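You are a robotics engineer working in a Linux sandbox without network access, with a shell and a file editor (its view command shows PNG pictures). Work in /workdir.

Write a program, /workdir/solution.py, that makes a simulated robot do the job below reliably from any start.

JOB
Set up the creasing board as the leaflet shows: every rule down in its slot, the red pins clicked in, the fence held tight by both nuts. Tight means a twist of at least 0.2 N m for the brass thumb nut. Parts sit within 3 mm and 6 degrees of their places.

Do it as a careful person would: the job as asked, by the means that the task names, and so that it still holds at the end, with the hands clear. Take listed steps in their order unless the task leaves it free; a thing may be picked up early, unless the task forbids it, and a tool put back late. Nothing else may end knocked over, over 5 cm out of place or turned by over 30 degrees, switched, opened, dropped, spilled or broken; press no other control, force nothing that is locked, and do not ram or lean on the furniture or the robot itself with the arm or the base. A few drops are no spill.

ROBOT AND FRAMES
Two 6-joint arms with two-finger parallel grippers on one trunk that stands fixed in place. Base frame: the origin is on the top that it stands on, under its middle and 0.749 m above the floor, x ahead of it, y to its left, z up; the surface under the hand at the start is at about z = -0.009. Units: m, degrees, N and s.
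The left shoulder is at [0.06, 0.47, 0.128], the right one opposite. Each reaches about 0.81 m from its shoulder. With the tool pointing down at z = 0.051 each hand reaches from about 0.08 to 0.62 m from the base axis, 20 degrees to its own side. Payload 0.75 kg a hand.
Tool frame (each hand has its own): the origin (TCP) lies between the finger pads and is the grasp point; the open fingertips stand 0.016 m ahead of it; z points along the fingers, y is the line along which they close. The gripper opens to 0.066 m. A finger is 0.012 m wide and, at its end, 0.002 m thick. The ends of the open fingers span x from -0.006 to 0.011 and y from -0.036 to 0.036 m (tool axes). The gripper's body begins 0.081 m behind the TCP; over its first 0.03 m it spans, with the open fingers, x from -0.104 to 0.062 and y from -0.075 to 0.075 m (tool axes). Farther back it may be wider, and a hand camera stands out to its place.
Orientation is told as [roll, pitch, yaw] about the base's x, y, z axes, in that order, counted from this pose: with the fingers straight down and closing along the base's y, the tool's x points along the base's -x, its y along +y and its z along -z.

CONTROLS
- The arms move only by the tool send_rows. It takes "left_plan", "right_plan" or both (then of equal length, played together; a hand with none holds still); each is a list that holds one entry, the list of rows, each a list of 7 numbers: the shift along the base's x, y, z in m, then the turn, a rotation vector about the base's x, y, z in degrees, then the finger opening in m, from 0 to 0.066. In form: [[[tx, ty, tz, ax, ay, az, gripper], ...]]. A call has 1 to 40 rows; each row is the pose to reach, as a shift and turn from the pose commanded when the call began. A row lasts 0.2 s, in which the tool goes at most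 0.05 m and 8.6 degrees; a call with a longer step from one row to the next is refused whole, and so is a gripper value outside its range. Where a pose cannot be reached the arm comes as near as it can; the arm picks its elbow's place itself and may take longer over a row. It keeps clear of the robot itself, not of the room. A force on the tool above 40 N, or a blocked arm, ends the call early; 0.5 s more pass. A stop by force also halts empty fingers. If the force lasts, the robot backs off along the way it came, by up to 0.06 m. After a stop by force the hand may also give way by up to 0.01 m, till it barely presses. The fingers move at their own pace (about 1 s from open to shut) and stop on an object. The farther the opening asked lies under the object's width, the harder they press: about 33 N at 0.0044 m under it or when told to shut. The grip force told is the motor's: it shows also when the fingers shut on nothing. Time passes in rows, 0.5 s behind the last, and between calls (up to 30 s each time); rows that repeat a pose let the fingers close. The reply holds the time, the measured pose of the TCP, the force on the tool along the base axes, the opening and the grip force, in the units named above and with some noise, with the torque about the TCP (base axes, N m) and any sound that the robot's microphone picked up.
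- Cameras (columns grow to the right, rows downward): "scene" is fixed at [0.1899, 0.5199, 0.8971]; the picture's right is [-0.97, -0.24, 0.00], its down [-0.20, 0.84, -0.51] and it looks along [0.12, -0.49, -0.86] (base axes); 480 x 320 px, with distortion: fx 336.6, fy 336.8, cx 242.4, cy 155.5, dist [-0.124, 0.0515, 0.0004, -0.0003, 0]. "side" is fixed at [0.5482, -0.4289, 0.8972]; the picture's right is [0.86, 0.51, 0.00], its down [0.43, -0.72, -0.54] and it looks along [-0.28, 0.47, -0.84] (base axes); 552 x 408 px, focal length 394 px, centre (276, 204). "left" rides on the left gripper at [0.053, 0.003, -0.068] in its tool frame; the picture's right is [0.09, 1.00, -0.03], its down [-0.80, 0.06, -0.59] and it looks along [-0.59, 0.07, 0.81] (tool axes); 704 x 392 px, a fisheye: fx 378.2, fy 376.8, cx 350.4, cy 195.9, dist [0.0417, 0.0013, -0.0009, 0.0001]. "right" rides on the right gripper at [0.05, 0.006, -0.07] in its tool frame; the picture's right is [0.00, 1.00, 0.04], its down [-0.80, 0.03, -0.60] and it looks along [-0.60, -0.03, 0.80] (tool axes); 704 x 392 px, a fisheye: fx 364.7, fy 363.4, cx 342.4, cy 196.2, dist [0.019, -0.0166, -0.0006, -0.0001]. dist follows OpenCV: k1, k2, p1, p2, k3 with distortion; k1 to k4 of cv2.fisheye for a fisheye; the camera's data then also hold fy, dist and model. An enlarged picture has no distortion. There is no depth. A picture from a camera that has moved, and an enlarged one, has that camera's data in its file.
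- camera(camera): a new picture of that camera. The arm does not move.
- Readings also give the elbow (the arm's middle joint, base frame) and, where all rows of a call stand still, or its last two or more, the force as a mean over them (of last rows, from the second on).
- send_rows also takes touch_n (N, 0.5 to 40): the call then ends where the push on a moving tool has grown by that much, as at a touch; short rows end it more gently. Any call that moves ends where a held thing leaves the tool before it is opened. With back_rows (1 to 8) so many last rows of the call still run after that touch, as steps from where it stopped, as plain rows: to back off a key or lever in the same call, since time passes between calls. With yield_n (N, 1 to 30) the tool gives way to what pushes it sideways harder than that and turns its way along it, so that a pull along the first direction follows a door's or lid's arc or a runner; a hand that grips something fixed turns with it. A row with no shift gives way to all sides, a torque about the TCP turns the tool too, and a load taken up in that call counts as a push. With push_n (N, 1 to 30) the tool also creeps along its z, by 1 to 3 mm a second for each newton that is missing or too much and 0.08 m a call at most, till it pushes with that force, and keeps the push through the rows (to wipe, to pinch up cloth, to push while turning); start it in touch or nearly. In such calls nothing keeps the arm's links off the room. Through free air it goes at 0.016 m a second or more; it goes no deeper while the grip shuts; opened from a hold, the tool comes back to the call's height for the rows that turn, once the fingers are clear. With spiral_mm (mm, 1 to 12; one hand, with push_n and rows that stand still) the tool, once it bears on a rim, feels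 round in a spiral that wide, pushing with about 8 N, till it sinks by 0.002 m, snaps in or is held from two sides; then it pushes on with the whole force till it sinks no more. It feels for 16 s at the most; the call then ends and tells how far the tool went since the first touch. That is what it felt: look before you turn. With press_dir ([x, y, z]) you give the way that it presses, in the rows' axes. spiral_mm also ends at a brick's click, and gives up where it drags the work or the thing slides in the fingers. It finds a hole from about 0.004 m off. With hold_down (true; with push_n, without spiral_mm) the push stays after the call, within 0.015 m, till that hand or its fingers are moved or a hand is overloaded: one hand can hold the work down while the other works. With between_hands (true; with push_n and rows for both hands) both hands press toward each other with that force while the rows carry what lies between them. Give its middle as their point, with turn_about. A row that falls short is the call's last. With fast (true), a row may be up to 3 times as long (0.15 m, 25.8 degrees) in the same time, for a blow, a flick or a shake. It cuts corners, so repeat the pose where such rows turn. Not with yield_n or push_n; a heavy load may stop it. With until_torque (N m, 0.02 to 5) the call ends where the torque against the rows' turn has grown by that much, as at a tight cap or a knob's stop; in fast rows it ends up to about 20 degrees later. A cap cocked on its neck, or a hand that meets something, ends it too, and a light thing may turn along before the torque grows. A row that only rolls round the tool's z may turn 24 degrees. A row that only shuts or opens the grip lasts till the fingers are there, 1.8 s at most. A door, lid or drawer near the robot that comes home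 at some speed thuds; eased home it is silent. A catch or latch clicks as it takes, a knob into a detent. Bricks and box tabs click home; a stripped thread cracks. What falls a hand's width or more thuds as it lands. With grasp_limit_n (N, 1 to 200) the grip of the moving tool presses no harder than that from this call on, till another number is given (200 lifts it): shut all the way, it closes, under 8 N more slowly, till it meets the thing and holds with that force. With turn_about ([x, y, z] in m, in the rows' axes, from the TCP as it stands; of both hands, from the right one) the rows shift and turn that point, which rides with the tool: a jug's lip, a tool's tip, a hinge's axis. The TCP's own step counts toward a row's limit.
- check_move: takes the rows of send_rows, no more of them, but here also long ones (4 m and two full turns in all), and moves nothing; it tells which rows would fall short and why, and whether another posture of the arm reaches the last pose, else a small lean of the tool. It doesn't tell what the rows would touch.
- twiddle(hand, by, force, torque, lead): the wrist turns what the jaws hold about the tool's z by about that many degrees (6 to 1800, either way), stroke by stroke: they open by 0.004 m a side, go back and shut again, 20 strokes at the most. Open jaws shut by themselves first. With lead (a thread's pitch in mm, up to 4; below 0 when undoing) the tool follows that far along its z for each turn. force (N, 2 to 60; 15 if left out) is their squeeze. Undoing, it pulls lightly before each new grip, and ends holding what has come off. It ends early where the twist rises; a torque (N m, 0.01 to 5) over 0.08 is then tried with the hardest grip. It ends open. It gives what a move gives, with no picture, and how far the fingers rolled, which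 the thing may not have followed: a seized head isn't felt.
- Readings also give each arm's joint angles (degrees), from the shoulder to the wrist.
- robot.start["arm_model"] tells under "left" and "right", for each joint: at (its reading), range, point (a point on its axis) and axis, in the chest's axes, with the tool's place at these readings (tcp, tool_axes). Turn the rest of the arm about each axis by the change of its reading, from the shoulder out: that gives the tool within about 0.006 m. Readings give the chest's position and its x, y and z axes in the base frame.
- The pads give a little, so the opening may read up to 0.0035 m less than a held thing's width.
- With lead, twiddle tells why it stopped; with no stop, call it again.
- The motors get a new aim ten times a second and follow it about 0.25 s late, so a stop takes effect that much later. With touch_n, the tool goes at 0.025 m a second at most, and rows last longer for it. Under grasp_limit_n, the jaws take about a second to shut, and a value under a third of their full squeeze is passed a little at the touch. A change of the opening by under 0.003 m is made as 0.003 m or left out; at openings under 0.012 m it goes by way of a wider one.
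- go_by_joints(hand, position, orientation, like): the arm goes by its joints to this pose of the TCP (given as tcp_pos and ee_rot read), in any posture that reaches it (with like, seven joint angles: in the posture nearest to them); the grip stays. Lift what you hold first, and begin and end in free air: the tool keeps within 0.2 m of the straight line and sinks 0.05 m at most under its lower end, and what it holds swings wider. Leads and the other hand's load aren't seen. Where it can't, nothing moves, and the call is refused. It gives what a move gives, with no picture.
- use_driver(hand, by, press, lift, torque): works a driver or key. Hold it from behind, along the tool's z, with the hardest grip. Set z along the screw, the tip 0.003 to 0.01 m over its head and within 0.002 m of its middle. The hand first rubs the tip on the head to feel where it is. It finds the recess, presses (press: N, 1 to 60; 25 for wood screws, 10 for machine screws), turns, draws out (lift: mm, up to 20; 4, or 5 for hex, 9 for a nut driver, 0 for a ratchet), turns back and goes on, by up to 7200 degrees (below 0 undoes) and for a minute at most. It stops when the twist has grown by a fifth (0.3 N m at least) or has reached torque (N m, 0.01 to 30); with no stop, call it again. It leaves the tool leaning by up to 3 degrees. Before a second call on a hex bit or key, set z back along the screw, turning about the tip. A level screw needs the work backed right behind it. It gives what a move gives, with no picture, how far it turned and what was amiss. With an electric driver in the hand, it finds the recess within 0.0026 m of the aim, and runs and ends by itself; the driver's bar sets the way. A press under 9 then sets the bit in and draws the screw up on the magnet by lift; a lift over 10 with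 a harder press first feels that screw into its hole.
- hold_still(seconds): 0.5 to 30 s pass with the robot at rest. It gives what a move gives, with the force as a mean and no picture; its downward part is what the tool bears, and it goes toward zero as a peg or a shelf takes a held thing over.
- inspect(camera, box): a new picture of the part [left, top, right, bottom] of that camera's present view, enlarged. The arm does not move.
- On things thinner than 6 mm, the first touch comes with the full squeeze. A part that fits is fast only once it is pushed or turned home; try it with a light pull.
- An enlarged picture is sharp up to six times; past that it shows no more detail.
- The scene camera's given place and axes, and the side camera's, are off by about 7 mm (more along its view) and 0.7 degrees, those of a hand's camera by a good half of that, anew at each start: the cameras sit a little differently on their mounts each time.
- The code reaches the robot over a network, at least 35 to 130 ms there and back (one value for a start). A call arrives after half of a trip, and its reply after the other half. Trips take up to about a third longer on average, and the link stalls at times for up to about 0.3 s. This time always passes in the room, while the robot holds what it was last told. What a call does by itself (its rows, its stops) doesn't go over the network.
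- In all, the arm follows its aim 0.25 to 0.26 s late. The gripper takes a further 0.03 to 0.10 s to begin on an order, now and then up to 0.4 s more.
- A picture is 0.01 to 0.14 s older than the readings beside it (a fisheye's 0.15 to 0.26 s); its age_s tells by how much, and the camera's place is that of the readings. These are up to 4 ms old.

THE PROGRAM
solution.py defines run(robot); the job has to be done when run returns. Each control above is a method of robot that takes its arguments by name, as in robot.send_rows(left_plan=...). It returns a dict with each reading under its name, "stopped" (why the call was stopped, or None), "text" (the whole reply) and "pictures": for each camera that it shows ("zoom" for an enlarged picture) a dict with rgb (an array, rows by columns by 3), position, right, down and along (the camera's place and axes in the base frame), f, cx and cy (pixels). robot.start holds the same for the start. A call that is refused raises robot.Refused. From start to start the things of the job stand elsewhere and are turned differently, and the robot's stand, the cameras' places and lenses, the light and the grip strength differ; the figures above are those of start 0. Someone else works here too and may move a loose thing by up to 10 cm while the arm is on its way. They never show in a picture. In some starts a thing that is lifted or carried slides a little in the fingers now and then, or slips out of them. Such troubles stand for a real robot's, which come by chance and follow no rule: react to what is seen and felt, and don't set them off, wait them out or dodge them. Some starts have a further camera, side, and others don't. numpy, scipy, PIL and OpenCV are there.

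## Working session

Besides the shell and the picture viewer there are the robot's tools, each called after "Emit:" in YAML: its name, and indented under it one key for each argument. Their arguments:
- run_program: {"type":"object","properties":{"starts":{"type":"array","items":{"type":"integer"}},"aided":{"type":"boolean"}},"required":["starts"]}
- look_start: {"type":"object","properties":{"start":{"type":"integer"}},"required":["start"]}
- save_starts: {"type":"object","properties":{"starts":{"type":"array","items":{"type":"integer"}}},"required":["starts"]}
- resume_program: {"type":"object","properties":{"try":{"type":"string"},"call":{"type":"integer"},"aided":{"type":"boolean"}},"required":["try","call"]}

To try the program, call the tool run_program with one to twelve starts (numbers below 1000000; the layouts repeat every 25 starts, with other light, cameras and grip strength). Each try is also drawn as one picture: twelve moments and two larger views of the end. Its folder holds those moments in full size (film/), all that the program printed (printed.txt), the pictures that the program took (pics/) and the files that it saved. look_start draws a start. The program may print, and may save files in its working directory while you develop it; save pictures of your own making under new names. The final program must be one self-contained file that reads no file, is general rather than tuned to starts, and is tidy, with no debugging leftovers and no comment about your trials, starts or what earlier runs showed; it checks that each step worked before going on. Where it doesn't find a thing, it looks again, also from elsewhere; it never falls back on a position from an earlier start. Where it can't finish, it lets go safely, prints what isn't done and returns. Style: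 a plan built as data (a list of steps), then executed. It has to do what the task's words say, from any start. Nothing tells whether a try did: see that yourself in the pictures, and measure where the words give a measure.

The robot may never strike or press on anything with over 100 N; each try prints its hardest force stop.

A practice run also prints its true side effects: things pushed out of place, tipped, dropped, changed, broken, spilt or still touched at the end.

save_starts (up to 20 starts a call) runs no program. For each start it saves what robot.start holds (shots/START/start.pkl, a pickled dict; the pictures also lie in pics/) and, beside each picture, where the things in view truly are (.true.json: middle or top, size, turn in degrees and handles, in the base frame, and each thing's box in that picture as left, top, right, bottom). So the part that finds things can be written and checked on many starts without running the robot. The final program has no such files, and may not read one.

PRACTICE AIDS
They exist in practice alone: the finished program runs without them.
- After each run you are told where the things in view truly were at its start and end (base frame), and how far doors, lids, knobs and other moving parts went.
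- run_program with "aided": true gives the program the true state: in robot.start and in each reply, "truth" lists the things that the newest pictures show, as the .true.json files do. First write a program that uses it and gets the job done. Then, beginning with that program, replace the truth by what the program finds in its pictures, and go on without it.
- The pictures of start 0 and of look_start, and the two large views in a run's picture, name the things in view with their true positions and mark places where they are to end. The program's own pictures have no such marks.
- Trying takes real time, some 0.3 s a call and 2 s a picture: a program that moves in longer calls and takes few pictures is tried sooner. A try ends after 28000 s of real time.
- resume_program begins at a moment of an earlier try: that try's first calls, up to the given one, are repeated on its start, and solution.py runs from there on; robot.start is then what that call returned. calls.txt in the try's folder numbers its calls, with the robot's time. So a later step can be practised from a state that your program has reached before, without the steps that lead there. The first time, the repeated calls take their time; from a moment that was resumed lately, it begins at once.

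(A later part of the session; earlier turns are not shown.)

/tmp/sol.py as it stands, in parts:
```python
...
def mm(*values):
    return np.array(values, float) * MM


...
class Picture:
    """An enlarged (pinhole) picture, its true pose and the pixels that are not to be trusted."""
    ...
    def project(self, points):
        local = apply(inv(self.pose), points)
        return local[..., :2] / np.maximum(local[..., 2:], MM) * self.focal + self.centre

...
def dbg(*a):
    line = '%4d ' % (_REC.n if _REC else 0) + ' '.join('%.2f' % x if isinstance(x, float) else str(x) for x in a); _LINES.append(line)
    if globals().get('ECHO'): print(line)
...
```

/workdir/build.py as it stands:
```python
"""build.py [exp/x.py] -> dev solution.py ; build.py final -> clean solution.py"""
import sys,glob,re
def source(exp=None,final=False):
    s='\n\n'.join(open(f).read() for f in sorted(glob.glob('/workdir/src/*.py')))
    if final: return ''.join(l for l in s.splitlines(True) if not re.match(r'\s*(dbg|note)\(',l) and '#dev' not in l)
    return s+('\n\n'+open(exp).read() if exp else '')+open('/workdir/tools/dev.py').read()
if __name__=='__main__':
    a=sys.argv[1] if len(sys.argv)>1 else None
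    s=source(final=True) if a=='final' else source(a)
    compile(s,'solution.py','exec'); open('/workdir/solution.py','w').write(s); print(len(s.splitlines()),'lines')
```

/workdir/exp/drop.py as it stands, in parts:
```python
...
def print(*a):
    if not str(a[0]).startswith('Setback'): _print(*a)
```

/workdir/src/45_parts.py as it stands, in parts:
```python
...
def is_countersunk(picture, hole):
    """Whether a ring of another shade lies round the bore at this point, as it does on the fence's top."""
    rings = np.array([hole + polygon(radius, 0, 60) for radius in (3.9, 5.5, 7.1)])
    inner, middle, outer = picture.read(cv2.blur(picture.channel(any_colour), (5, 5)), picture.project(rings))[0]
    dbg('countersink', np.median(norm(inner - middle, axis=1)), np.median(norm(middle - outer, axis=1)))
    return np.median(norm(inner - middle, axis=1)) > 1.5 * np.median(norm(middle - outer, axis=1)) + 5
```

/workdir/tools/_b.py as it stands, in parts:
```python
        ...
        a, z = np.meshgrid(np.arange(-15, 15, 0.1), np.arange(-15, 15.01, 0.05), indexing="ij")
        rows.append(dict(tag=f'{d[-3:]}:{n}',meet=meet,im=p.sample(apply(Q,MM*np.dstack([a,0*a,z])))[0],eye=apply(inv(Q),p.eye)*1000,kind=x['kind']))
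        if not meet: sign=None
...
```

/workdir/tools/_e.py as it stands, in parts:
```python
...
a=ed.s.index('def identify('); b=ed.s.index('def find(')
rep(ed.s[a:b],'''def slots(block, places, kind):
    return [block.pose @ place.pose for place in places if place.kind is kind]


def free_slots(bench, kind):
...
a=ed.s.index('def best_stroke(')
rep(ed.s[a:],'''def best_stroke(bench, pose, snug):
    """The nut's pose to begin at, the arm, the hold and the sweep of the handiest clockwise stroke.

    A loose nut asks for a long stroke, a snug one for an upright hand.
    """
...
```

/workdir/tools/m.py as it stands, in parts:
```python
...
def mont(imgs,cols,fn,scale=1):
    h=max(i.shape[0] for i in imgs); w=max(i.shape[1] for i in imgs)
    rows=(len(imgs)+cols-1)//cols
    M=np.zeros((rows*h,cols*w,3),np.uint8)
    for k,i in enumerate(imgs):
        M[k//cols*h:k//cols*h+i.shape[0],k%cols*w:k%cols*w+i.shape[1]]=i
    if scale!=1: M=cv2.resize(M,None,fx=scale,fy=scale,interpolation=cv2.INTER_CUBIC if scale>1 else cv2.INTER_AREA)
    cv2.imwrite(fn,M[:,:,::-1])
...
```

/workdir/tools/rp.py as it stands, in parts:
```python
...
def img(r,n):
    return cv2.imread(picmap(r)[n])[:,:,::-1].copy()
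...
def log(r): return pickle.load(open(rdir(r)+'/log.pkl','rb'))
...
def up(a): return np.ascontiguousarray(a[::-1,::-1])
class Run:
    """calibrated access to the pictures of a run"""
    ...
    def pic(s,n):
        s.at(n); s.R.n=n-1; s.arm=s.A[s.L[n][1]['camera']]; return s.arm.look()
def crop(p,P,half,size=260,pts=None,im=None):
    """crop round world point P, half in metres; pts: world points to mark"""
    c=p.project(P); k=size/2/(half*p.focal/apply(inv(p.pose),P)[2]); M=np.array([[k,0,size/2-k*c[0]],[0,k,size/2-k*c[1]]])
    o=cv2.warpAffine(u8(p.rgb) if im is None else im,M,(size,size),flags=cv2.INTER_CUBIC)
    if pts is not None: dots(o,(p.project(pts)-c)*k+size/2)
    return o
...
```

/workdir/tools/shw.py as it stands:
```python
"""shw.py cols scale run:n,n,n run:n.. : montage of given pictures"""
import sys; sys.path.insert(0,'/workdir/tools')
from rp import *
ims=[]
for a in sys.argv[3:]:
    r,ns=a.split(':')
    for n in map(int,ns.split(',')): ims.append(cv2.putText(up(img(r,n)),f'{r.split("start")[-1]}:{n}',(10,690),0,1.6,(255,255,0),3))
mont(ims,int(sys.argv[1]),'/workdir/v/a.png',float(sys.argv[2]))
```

```bash
cd /workdir && grep -v "creep\|track" runs/042_start205/dbg.txt | awk '$1>=184 && $1<330' | cut -c1-130 | head -60; cd tools; cat tru.py | head -20; python3 tru.py 042_start205 184 330 long | cut -c1-170 | tail -22
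```

```text
 184 crest long rule 30.395742 0.30 [ 1.8  -2.25 -1.5 ]
 184 height long rule inf
 184 leg 1.55 left 0 place
 186 crest long rule 32.42841 0.30 [-1.8 -3.  -3. ]
 197 close 1.10 [-0.32 -0.27 -0.65 -0.07 -0.05 -0.13]
 214 INSERT long rule 0 -0.48
 224 crest long rule 25.690493 -0.10 [ 0.2  -2.25 -1.5 ]
 224 height long rule 0.00
 224 STEP medium rule
 230 crest medium rule 30.148567 -0.10 [ 1.4 -1.5 -1.5]
 230 height medium rule inf
 230 leg 25.28 left 2 place
 232 crest medium rule 31.954153 -1.30 [-1.4  13.5   6.75]
 243 close 1.10 [-0.48 -0.18 -1.05 -0.26  0.14 -0.08]
 245 DROP medium rule [372.06 176.1   72.88]
 247 TROUBLE dropped
 275 leads medium rule [(0.32, array([375.82, 513.31,   7.39])), (0.19, array([133.06, 371.52,   7.39]))]
 279 stereo medium rule [0.48 0.4  0.52] 0.32 [138.32 394.4   59.53] tilt 63.09
 283 stereo medium rule [0.35 0.31 0.13] 0.32 [358.33 612.68 -44.88] tilt 91.49
 285 leads medium rule [(0.28, array([438.25, 517.78,   7.39])), (0.69, array([347.34, 189.37,   7.39]))]
 289 stereo medium rule [0.21 0.32 0.17] 0.33 [404.28 600.86 -43.24] tilt 90.34
 293 stereo medium rule [1.7  1.62 1.38] 0.74 [347.04 188.56  -4.53] tilt 91.01
 293 height medium rule inf
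 293 leg 57.88 left 9 place
 295 hover 23 0.64 [-0.41  0.03 -0.11  0.   -0.   -0.06]
 309 close 22.70 [ 0.84 -0.36  1.96  0.41  0.16 -0.04]
 311 load 22.70 20 0.65 [ 0.37 -0.2  -0.2   0.2  -0.38  0.34]
 312 BEVEL 0.8311314 2.28926
 314 load 22.70 21 0.70 [-0.58  2.91 -0.28  0.77  0.25 -5.67]
 315 BEVEL 0.7097187 2.1530952
 317 load 22.70 22 0.73 [ 0.36 -0.36  0.02 -0.19  0.03 -1.35]
 319 offered 27 0.52 [ 0.41  0.51 -0.1  -0.16  0.16 -0.97]
"""tru.py run first last word..: true poses at the pictures"""
import sys; sys.path.insert(0,'/workdir/tools')
from rp import *
r=sys.argv[1]; L=log(r); last=None
for n in range(int(sys.argv[2]),min(len(L),int(sys.argv[3])+1)):
    t=L[n][2].get('truth')
    if t and L[n][2].get('pictures'):
        s=' '.join(f"{x['name'][:9]}{[round(v*1000) for v in x['centre']]} y{x.get('yaw')} t{x.get('tilt')}" for x in t if any(w in x['name'] for w in sys.argv[4:]))
        if s!=last: print(n,s)
        last=s
184 long crea[488, 299, 13] y62.0 t4 long crea[292, -41, 12] y156.0 t0
200 long crea[330, 49, 59] y-24.0 t0 long crea[292, -41, 12] y156.0 t0
220 long crea[334, 50, 12] y-24.0 t0 long crea[292, -41, 12] y156.0 t0
```

```bash
cd /workdir && grep -v "creep\|track" runs/042_start221/dbg.txt | awk '($1>=440 && $1<625) || ($1>=810 && $1<1010)' | cut -c1-130 | head -90
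```

```text
 445 crest medium rule 25.486916 -0.10 [ 1.8  -0.75 -1.5 ]
 445 height medium rule inf
 445 leg 1.37 left 0 place
 447 crest medium rule 27.779308 -2.70 [2.2  7.5  5.25]
 458 close 0.80 [ 0.08 -0.34 -0.73 -0.02  0.01  0.05]
 460 DROP medium rule [251.11 294.38  79.72]
 462 TROUBLE dropped
 474 stereo medium rule [1.84 1.58 1.22] 0.88 [260.77 293.41  12.04] tilt 91.90
 474 height medium rule inf
 474 leg 115.29 left 9 [106. -20.   1.]
 476 hover 28 0.78 [-0.24 -0.28  0.02 -0.01  0.   -0.2 ]
 489 close 24.80 [-0.39 -1.03  1.86  0.15  0.12  0.24]
 492 load 24.80 26 0.81 [-0.38  0.76 -1.08 -0.22 -0.38 -0.49]
 499 INSERT medium rule 0 8.90
 502 load 24.60 28 0.88 [ 0.49  0.35 -0.37 -0.15 -0.27 -0.42]
 515 INSERT medium rule 1 7.95
 518 load 24.60 26 0.79 [-0.24  0.49  0.16 -0.28  0.44 -0.76]
 536 INSERT medium rule 2 3.19
 546 stereo medium rule [1.67 1.63 1.58] 0.76 [355.48 -34.38  14.83] tilt 91.02
 546 height medium rule inf
 546 leg 92.43 right 15 place
 550 hover 32 0.89 [-0.12  0.2   0.03 -0.    0.01  0.01]
 564 close 23.10 [-0.48  0.06  1.98 -0.07 -0.1  -0.18]
 566 load 22.90 15 0.65 [-3.42  0.79 -0.32 -0.04 -0.17 -0.4 ]
 567 BEVEL 1.8033111 1.4301093
 569 load 22.90 17 0.81 [ 2.17 -0.79  0.11  0.16 -0.03 -1.21]
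 570 BEVEL 0.969149 0.7930037
 572 load 22.90 20 0.95 [0.89 0.47 0.22 0.18 0.02 1.11]
 574 offered 22 0.52 [ 0.53  0.33  0.   -0.72 -0.66  0.39]
 586 close 2.90 [-0.67  0.34 -0.44  0.26  0.23 -0.39]
 603 INSERT medium rule 0 10.54
 619 INSERT medium rule 1 10.16
 810 TROUBLE the medium rule does not go into its place
 822 stereo medium rule [1.63 1.57 1.34] 0.71 [367.49 105.7   15.29] tilt 86.70
 822 height medium rule inf
 822 leg 82.34 right 23 place
 826 hover 31 0.86 [-0.37  0.69 -0.1  -0.01 -0.   -0.09]
 844 close 22.70 [-1.55 -1.73  2.55  0.05 -0.22 -0.16]
 846 load 22.70 15 0.68 [-0.07 -2.1  -0.2   0.07  0.02  3.66]
 847 BEVEL 0.6642917 2.4631627
 850 load 22.70 20 0.77 [-0.4   4.06 -0.15 -0.49 -0.4  -6.11]
 851 BEVEL 2.8346395 3.6198628
 853 load 22.70 23 1.00 [ 0.36  0.95  0.47 -0.01  0.14 -0.39]
 855 offered 18 0.40 [-0.16  1.63  0.02  0.28  0.13 -0.49]
 867 close 1.10 [ 0.23  0.54 -0.47 -0.14  0.07 -0.8 ]
 888 INSERT medium rule 0 -0.73
 898 crest medium rule 22.821798 0.10 [-0.2  -0.75 -1.5 ]
 898 height medium rule -0.00
 898 STEP short rule
 904 crest short rule 31.900505 0.10 [-0.2 -1.5 -1.5]
 904 height short rule inf
 904 leg 29.58 left 4 place
 906 crest short rule 34.661476 -0.90 [0.2  5.25 5.25]
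 917 close 0.80 [-0.5   0.38 -0.37 -0.29  0.1  -0.02]
 919 DROP short rule [313.5  202.97  78.71]
 921 TROUBLE dropped
 947 stereo short rule [1.74 1.72 1.06] 0.80 [313.42 183.29  14.43] tilt 92.42
 947 height short rule inf
 947 leg 83.38 left 12 place
 949 hover 26 0.93 [-1.05 -0.66 -1.17  0.37 -0.65 -0.21]
 962 close 22.70 [-0.05  0.04  3.2   0.1  -0.02  0.38]
 964 load 22.70 15 0.88 [ 0.36  0.05  0.21  0.14 -0.06  2.07]
 965 BEVEL 0.5683786 1.5891951
 966    STOP stopped in row 26 (left hand): the held thing left the tool; the commanded pose is now the measured one
 966 TROUBLE the left arm: stopped in row 26 (left hand): the held thing left the tool; the commanded pose is now the measured one
1002 leads short rule [(0.58, array([396.55, 561.  ,   8.2 ]))]
1006 stereo short rule [0.44 0.11 0.22] 0.38 [406.89 584.46 -16.29] tilt 81.69
1008 leads short rule [(0.03, array([393.  ,  14.59,   8.2 ]))]
```

```bash
cd /workdir/tools; python3 tru.py 042_start205 220 1700 long | cut -c1-170 | head -8;  python3 tru.py 042_start221 898 2400 medium | cut -c1-170 | head -12
```

```text
220 long crea[334, 50, 12] y-24.0 t0 long crea[292, -41, 12] y156.0 t0
1045 long crea[334, 50, 12] y-24.0 t0 long crea[292, -41, 12] y156.0 t3
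1154 long crea[333, 51, 12] y-24.0 t0 long crea[292, -41, 12] y156.0 t3
1175 long crea[219, 10, 87] y-6.0 t50 long crea[292, -41, 12] y156.0 t3
1209 long crea[271, -5, 21] y-13.0 t91 long crea[292, -41, 12] y156.0 t3
898 medium cr[354, 2, 13] y-4.0 t3 medium cr[364, 152, 13] y177.0 t0
964 medium cr[354, 2, 13] y-4.0 t0 medium cr[364, 152, 13] y177.0 t0
1037 medium cr[354, 2, 13] y-4.0 t2 medium cr[364, 152, 13] y177.0 t0
1058 medium cr[353, 5, 29] y-4.0 t2 medium cr[364, 152, 13] y177.0 t0
1061 medium cr[212, -1, 136] y-11.0 t47 medium cr[364, 152, 13] y177.0 t0
1064 medium cr[211, -5, 140] y-12.0 t47 medium cr[364, 152, 13] y177.0 t0
1094 medium cr[131, -24, -4] y157.0 t90 medium cr[364, 152, 13] y177.0 t0
1293 medium cr[131, -24, -4] y157.0 t90 medium cr[364, 152, 13] y176.0 t3
1316 medium cr[131, -24, -4] y157.0 t90 medium cr[363, 152, 13] y176.0 t0
```

```bash
cd /workdir && grep -v "track" runs/042_start205/dbg.txt | awk '$1>=1135 && $1<1215' | cut -c1-130; echo;  grep -v "track" runs/042_start221/dbg.txt | awk '$1>=1008 && $1<1100' | cut -c1-130; cd tools; python3 shw.py 3 0.7 042_start205:1152,1154,1175 042_start221:1037,1058,1061
```

```text
1135 stereo red pin [0.84 1.5  1.18 1.11] 0.62 [381.6   14.96  20.26] tilt 89.65
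1135 height red pin inf
1135 leg 66.25 left 10 place
1139 hover 28 0.47 [ 0.45 -0.57 -0.07 -0.01 -0.02  1.58]
1140    creep 2 [ 1.15 -0.93 -0.15 -0.56 -0.56  1.07] owed 0.00 [  9.5 -13.3   0.9]
1146    creep 7 [-0.37  0.68  0.07  0.14  0.29 -0.05] owed 1.45 [ 12.4 -18.2   0.1]
1147 close 15.50 [-1.32  1.31 -0.14  0.09 -0.19  2.23]
1147 TROUBLE the fingers did not get the red pin
1158 stereo red pin [0.53 1.53 1.24 1.27] 0.66 [381.99  15.19  19.76] tilt 91.39
1158 height red pin inf
1158 leg 45.36 left 12 place
1160 hover 42 0.70 [-0.46 -0.05 -0.03 -0.02 -0.06 -0.65]
1165    creep 6 [-0.6  -0.2  -0.33 -0.08 -0.02  0.01] owed 1.14 [ 0.6 -2.4  4.1]
1171    creep 7 [ 0.19 -0.05  0.1   0.27  0.05 -0.03] owed 0.00 [-0.1 -0.2  3.2]
1172 close 14.60 [ 0.48 -1.8  -1.   -0.02  0.06  0.44]
1175 load 14.60 33 0.69 [-0.86  1.18  1.28  0.27  0.74  0.85]
1177 offered 16 0.80 [-0.34 -0.41 -0.96 -2.25  0.21 -0.08]
1193    creep 16 [-1.28  0.5   0.58  0.23 -0.12  0.51] owed 2.13 [4.3 2.9 4.8]
1194 close 12.40 [-0.03  0.07 -0.65  0.19  0.08 -0.04]
1199 DROP red pin [362.38  -6.98  99.61]
1201 TROUBLE dropped

1008 leads short rule [(0.03, array([393.  ,  14.59,   8.2 ]))]
1012 stereo short rule [1.58 1.55 1.06] 0.66 [390.98  22.38  22.3 ] tilt 90.86
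1012 height short rule inf
1012 leg 63.50 right 12 place
1016 hover 19 0.68 [ 0.29  0.4  -0.05  0.11 -0.1   0.46]
1019    creep 4 [ 0.02 -0.11  0.4  -0.22  0.17 -0.27] owed 1.32 [1.8 3.6 4.4]
1025    creep 7 [-0.79 -1.99 -3.96 -0.18  0.36  0.  ] owed 5.24 [1.2 3.8 8.6]
1029    creep 3 [-0.51 -2.89 -3.2  -0.4   0.3  -0.46] owed 3.00 [ 5.6 14.1  9.1]
1030 close 0.00 [-0.81  1.7   2.06 -0.33 -0.16  0.01]
1030 TROUBLE the fingers did not get the short rule
1041 stereo short rule [1.72 1.67 0.94] 0.86 [387.41  21.66  14.96] tilt 92.19
1041 height short rule inf
1041 leg 83.69 left 12 place
1043 hover 27 0.96 [ 1.11 -0.06 -1.12  0.11  0.81 -0.18]
1046    creep 4 [ 1.38 -1.55  2.81 -0.24 -0.45 -0.42] owed 0.00 [-5.1  7.8  1.2]
1052    creep 7 [-0.72  0.44 -2.94  0.17  0.21  0.02] owed 4.52 [ 2.1 -3.1  8.3]
1055    creep 2 [-0.41  1.87 -2.92  0.49  0.41 -0.06] owed 2.92 [ 5.8 -7.6 11.3]
1056 close 24.80 [-0.24  3.12  3.04 -0.65  0.43 -0.24]
1058 load 24.80 15 0.68 [-1.34  1.94 -0.19 -0.01 -0.15  1.4 ]
1059 BEVEL 1.7092106 0.93498045
1061 load 24.80 15 0.62 [-0.26  0.19 -0.09  0.   -0.13  0.45]
1062 BEVEL 1.2737161 0.8135863
1064 load 24.80 15 0.65 [-0.46  1.09 -0.04  0.14  0.13  1.48]
1066 offered 17 0.40 [12.97  9.39  0.51  4.22 -1.8  -1.96]
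1080    ! {'heard': 'thud'}
1080    creep 14 [ 8.07 -6.36  2.71  0.04 -0.09 -1.12] owed 0.00 [-2.7 -9.4  1.9]
1081 close 0.00 [-11.79  -4.76  -7.78   0.08  -1.27   1.04]
1081 TROUBLE the fingers did not get the short rule
1098 stereo short rule [1.91 1.84 1.72] 0.93 [213.05  -1.    -2.88] tilt 91.35
1098 height short rule inf
1098 leg 90.53 right 12 placeTraceback (most recent call last):
  File "/workdir/tools/shw.py", line 7, in <module>
    for n in map(int,ns.split(',')): ims.append(cv2.putText(up(img(r,n)),f'{r.split("start")[-1]}:{n}',(10,690),0,1.6,(255,255,0),3))
                                                               ~~~^^^^^
  File "/workdir/tools/rp.py", line 12, in img
    return cv2.imread(picmap(r)[n])[:,:,::-1].copy()
                      ~~~~~~~~~^^^
KeyError: 1152
```

View /workdir/v/a.png

```text
The path /workdir/v/a.png does not exist. Please provide a valid path.
```

```bash
cd /workdir/tools; python3 shw.py 4 0.55 042_start205:1156,1158,1160,1175 042_start221:1039,1041,1043,1058
```

```text
(no output)
```

View /workdir/v/a.png

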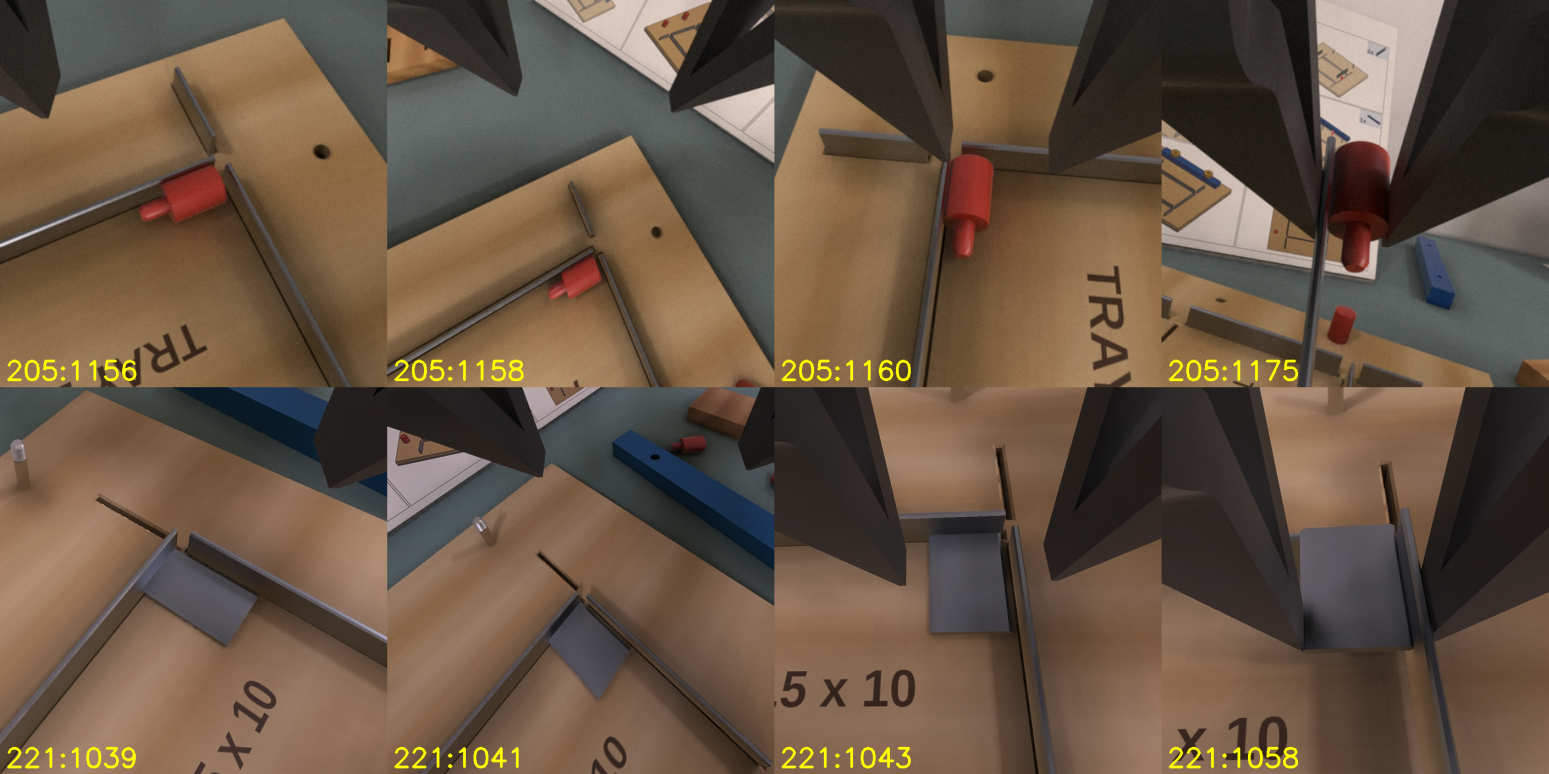

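```bash
cd /workdir; n=$(grep FAILED runs/042_start213/dbg.txt | awk '{print $1}'); m=$(grep STEP runs/042_start213/dbg.txt | awk -v n=$n '$1<n{m=$1} END{print m}'); echo $m $n; grep -v "track\|creep" runs/042_start213/dbg.txt | awk -v m=$m '$1>=m' | cut -c1-150 | head -32; cd tools; python3 tru.py 042_start213 $m $n short | cut -c1-200 | head -5
```

```text
793 1945
 793 crest short rule 30.442863 0.30 [ 0.2   0.   -0.75]
 793 height short rule 0.00
 793 STEP short rule
 799 crest short rule 41.14125 0.10 [ 1.8  -0.75 -0.75]
 799 height short rule inf
 799 leg 1.58 left 0 place
 801 crest short rule 44.04129 -1.30 [1.8 4.5 3. ]
 812 close 0.90 [-0.08  0.55 -1.54 -0.2  -0.17  0.02]
 814 DROP short rule [325.1  356.34  72.56]
 816 TROUBLE dropped
 852 leads short rule [(0.65, array([135.18, 373.9 ,   4.42]))]
 856 stereo short rule [ 0.42  0.04 -0.1 ] 0.29 [131.24 416.58   2.14] tilt 87.10
 858 leads short rule [(0.72, array([163.17, 373.37,   4.42]))]
 862 stereo short rule [0.25 0.2  0.08] 0.11 [142.73 412.54 -24.3 ] tilt 89.79
 864 leads short rule []
 866 leads short rule []
 868 leads short rule [(0.86, array([654.11, 662.19,   4.42]))]
 872 stereo short rule [0.14 0.29 0.12] 0.33 [646.84 697.5  -72.83] tilt 83.19
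 875 leads short rule []
 877 leads short rule [(0.21, array([-94.34, 291.59,   4.42]))]
 881 stereo short rule [ 0.21  0.18 -0.02] 0.31 [-140.78  284.24  -12.26] tilt 89.27
 886 leads short rule [(0.17, array([ 150.6 , -369.34,    4.42]))]
 890 stereo short rule [0.3  0.28 0.11] 0.17 [ 131.77 -399.07   -9.84] tilt 95.26
 892 leads short rule [(0.2, array([554.6 , 133.86,   4.42])), (0.59, array([ 284.58, -407.94,    4.42]))]
 898 stereo short rule [0.21 0.24 0.15] 0.29 [596.03 137.4    9.67] tilt 89.05
 904 stereo short rule [0.19 0.13 0.14] 0.16 [ 315.82 -395.65  -78.12] tilt 90.19
 906 leads short rule []
 908 leads short rule [(0.38, array([ 250.03, -442.22,    4.42]))]
 912 stereo short rule [ 0.29 -0.04  0.06] 0.27 [ 278.88 -437.22   18.94] tilt 80.97
 914 leads short rule [(0.7, array([-99.29, 279.06,   4.42])), (0.21, array([ 270.98, -323.37,    4.42]))]
 918 stereo short rule [0.23 0.11 0.15] 0.07 [ 300.51 -341.86  -45.1 ] tilt 89.95
 924 stereo short rule [ 0.27  0.05 -0.02] 0.18 [-128.95  272.58    1.27] tilt 77.41
793 short cre[334, 384, 11] y106.0 t4 short cre[364, 65, 10] y-171.0 t0 short cre[217, 42, 10] y-171.0 t0 short cre[194, 190, 10] y-171.0 t0
824 short cre[363, 293, 9] y25.0 t90 short cre[364, 65, 10] y-171.0 t0 short cre[217, 42, 10] y-171.0 t0 short cre[194, 190, 10] y-171.0 t0
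```

```bash
cd /workdir/tools; cat > _g.py <<'E'
from rp import *
R=Run('042_start213'); P=mm(363,293,9); ims=[]
for n in R.pics:
    if 816<n<930:
        p=R.pic(n); uv=p.project(P)
        if (uv>10).all() and (uv<694).all() and not p.hidden[int(uv[1]),int(uv[0])]: ims.append(cv2.putText(up(crop(p,P,0.05,250)),str(n),(5,20),0,0.7,(255,255,0),2))
mont(ims[:12],6,'/workdir/v/a.png',1)
E
python3 _g.py
```

```text
(no output)
```

View /workdir/v/a.png

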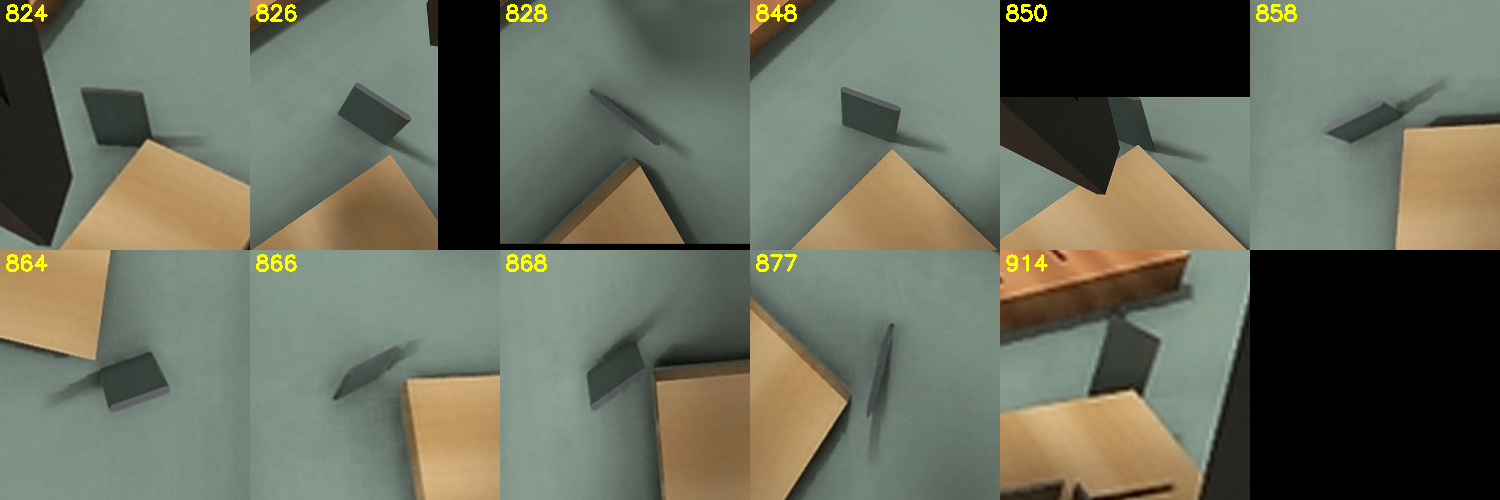

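```bash
cd /workdir; grep -H "countersink" runs/042_*/dbg.txt | sed 's/runs.042_start//; s/.dbg.txt//; s/countersink//' | awk '{printf "%s%s %.0f/%.0f; ", $1,(NF>3?$2:""),$(NF-1),$NF}'; echo; cd tools; python3 tru.py 042_start203 0 3000 fence | tail -8; python3 tru.py 042_start204 0 3000 thumb | tail -4; grep -v "track\|creep" ../runs/042_start204/dbg.txt | tail -12 | cut -c1-120;  grep -h BEVEL ../runs/042_*/dbg.txt | awk '{printf "%.2f ", ($3-$4)/($3+$4)}'
```

```text
203:965 40/2; 203:1056 13/3; 204:1171 27/1; 204:1200 21/2; 204:1335 51/3; 205:1334 37/2; 205:1386 63/2; 207:1509 36/2; 207:1538 58/2; 207:1589 81/3; 211:1286 39/2; 211:1317 55/2; 211:1367 78/3; 213:2245 50/1; 213:2295 55/2; 215:1217 38/1; 215:1246 39/1; 215:1317 80/2; 221:1807 31/1; 221:1906 4/3; 221:2042 70/3; 
0 blue fenc[231, -134, 7] y-176.0 t0
981 blue fenc[246, -2, 134] y142.0 t44
983 blue fenc[246, -2, 135] y142.0 t44
1001 blue fenc[254, 0, 142] y-7.0 t135
1020 blue fenc[228, -69, 86] y-176.0 t180
1023 blue fenc[222, 25, 207] y-108.0 t172
1050 blue fenc[232, -70, 25] y-176.0 t180
1482 brass thu[222, 236, 43] y106.0 t0 brass thu[279, 77, 24] y48.0 t151
1507 brass thu[222, 236, 43] y106.0 t0 brass thu[341, 236, 87] y106.0 t179
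1510 brass thu[222, 236, 43] y106.0 t0 brass thu[303, 147, 204] y169.0 t180
1528 brass thu[222, 236, 43] y106.0 t0 brass thu[342, 237, 43] y106.0 t180
1486 stereo thumb nut [0.55 0.44 0.32] 0.27 [304.29 135.39 -24.95] tilt 3.94
1488 leads thumb nut [(0.14, array([285.34,  77.36,   6.52]))]
1492 stereo thumb nut [1.66 1.58 0.72] 0.77 [281.45  79.81  21.21] tilt 28.56
1492 height thumb nut inf
1492 leg 15.05 left 0 place
1494 hover 68 0.76 [-0.05 -0.08  0.18 -0.09 -0.15 -0.46]
1504 close 25.10 [ 0.64  0.37 -0.46 -0.05  0.17 -0.12]
1507 load 25.10 50 0.81 [ 0.16 -0.39  0.09 -0.14 -0.81  0.29]
1522 INSERT thumb nut 0 3.12
1532 stereo thumb nut [1.6  1.49 0.81] 0.71 [343.04 242.65  38.99] tilt 0.91
1532 height thumb nut -0.12
1534 cpu 86.00
-0.05 -0.26 -0.69 -0.12 -0.03 -0.00 -0.56 -0.55 -0.70 -0.53 0.68 0.22 0.51 0.47 -0.17 -0.37 -0.41 -0.41 -0.47 -0.50 -0.00 -0.40 -0.38 -0.40 -0.48 -0.46 0.30 0.17 0.50 0.44 0.31 0.49 0.54 0.62 -0.52 -0.37 -0.50 -0.26 0.58 0.55 0.60 0.69 -0.54 0.20 -0.62 -0.72 0.59 0.54 0.71 0.25 -0.51 -0.32 0.45 0.68 0.24 0.60 0.24 0.31 -0.62 -0.45 0.58 0.58 0.27 0.73 0.12 0.10 -0.58 -0.12 -0.47 0.29 0.22 -0.43 -0.05 -0.19 -0.06 0.42 0.58 
```

```bash
cd /workdir/tools; cat > _n.py <<'E'
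"""stereo pairs of nuts with truth -> /tmp/nuts.pkl"""
import rp
from rp import *
out=[]
for d in sorted(glob.glob('/workdir/runs/042_*')+glob.glob('/workdir/runs/037_*')):
    R=Run(d)
    for l in open(d+'/dbg.txt'):
        if 'stereo thumb' in l:
            n=int(l.split()[0]); sc=np.array(l.split('[')[1].split(']')[0].split(),float); P=mm(*map(float,l.split('[')[2].split(']')[0].split()))
            T=[t for k in (n,n-1,n-2,n-3) for t in R.L[k][2].get('truth') or [] if 'thumb' in t['name'] and norm(t['centre']-P)<0.025]
            if sc.max()>1.15 and T:
                ps=[R.pic(n-2),R.pic(n)]
                for p in ps:
                    c=p.project(P).round().astype(int).clip(160,544)-160; p.rgb=p.rgb[c[1]:c[1]+320,c[0]:c[0]+320].copy(); p.hidden=p.hidden[c[1]:c[1]+320,c[0]:c[0]+320].copy(); p.centre=p.centre-c
                out.append(dict(tag=f'{d[-3:]}:{n}',sc=sc,P=P,tilt=T[0]['tilt'],ps=[p.__dict__ for p in ps],table=R.table))
    log.cache_clear()
pickle.dump(out,open('/tmp/nuts.pkl','wb'))
print(len(out)); print('head',[(o['tag'],o['tilt'],round(o['sc'][0]-o['sc'][1],2)) for o in out if o['tilt']>120]); print('up',np.sort([o['sc'][0]-o['sc'][1] for o in out if o['tilt']<60]))
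def mk(d): p=Picture.__new__(Picture); p.__dict__=d; return p
sel=[o for o in out if o['tilt']>120]; sel+=sorted([o for o in out if o['tilt']<60],key=lambda o:o['sc'][0]-o['sc'][1])[:21-len(sel)]
ims=[cv2.putText(crop(mk(o['ps'][0]),o['P'],0.017,190),o['tag'],(3,13),0,0.5,(255,255,0),1) for o in sel]
for r,n in (('203',1056),('204',1200),('221',1906)): ims.append(cv2.resize(img('042_start'+r,n)[152:552,152:552],(190,190),interpolation=cv2.INTER_AREA))
mont(ims,8,'/workdir/v/a.png',1)
E
python3 _n.py
```

```text
102
head [('202:1596', 180, np.float64(-0.16)), ('223:1873', 180, np.float64(-0.1)), ('224:1262', 180, np.float64(-0.09)), ('203:1176', 180, np.float64(-0.1)), ('204:1492', 151, np.float64(0.08)), ('204:1532', 180, np.float64(0.11)), ('205:1429', 180, np.float64(-0.12)), ('205:1577', 180, np.float64(-0.08)), ('213:2337', 180, np.float64(-0.09))]
up [0.03 0.13 0.14 0.15 0.17 0.19 0.2  0.2  0.21 0.24 0.24 0.24 0.24 0.25 0.25 0.25 0.25 0.25 0.26 0.26 0.26 0.26 0.26 0.26 0.26 0.26 0.26 0.27 0.27 0.27 0.27 0.27 0.27 0.27 0.27 0.27 0.28 0.28 0.28
 0.28 0.28 0.28 0.28 0.28 0.28 0.28 0.28 0.28 0.28 0.28 0.28 0.28 0.28 0.29 0.29 0.29 0.29 0.29 0.29 0.29 0.29 0.29 0.29 0.3  0.3  0.3  0.3  0.3  0.3  0.3  0.3  0.3  0.3  0.3  0.31 0.31 0.31 0.31
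 0.31 0.31 0.31 0.32 0.32 0.32 0.32 0.32 0.33 0.34 0.34]
```

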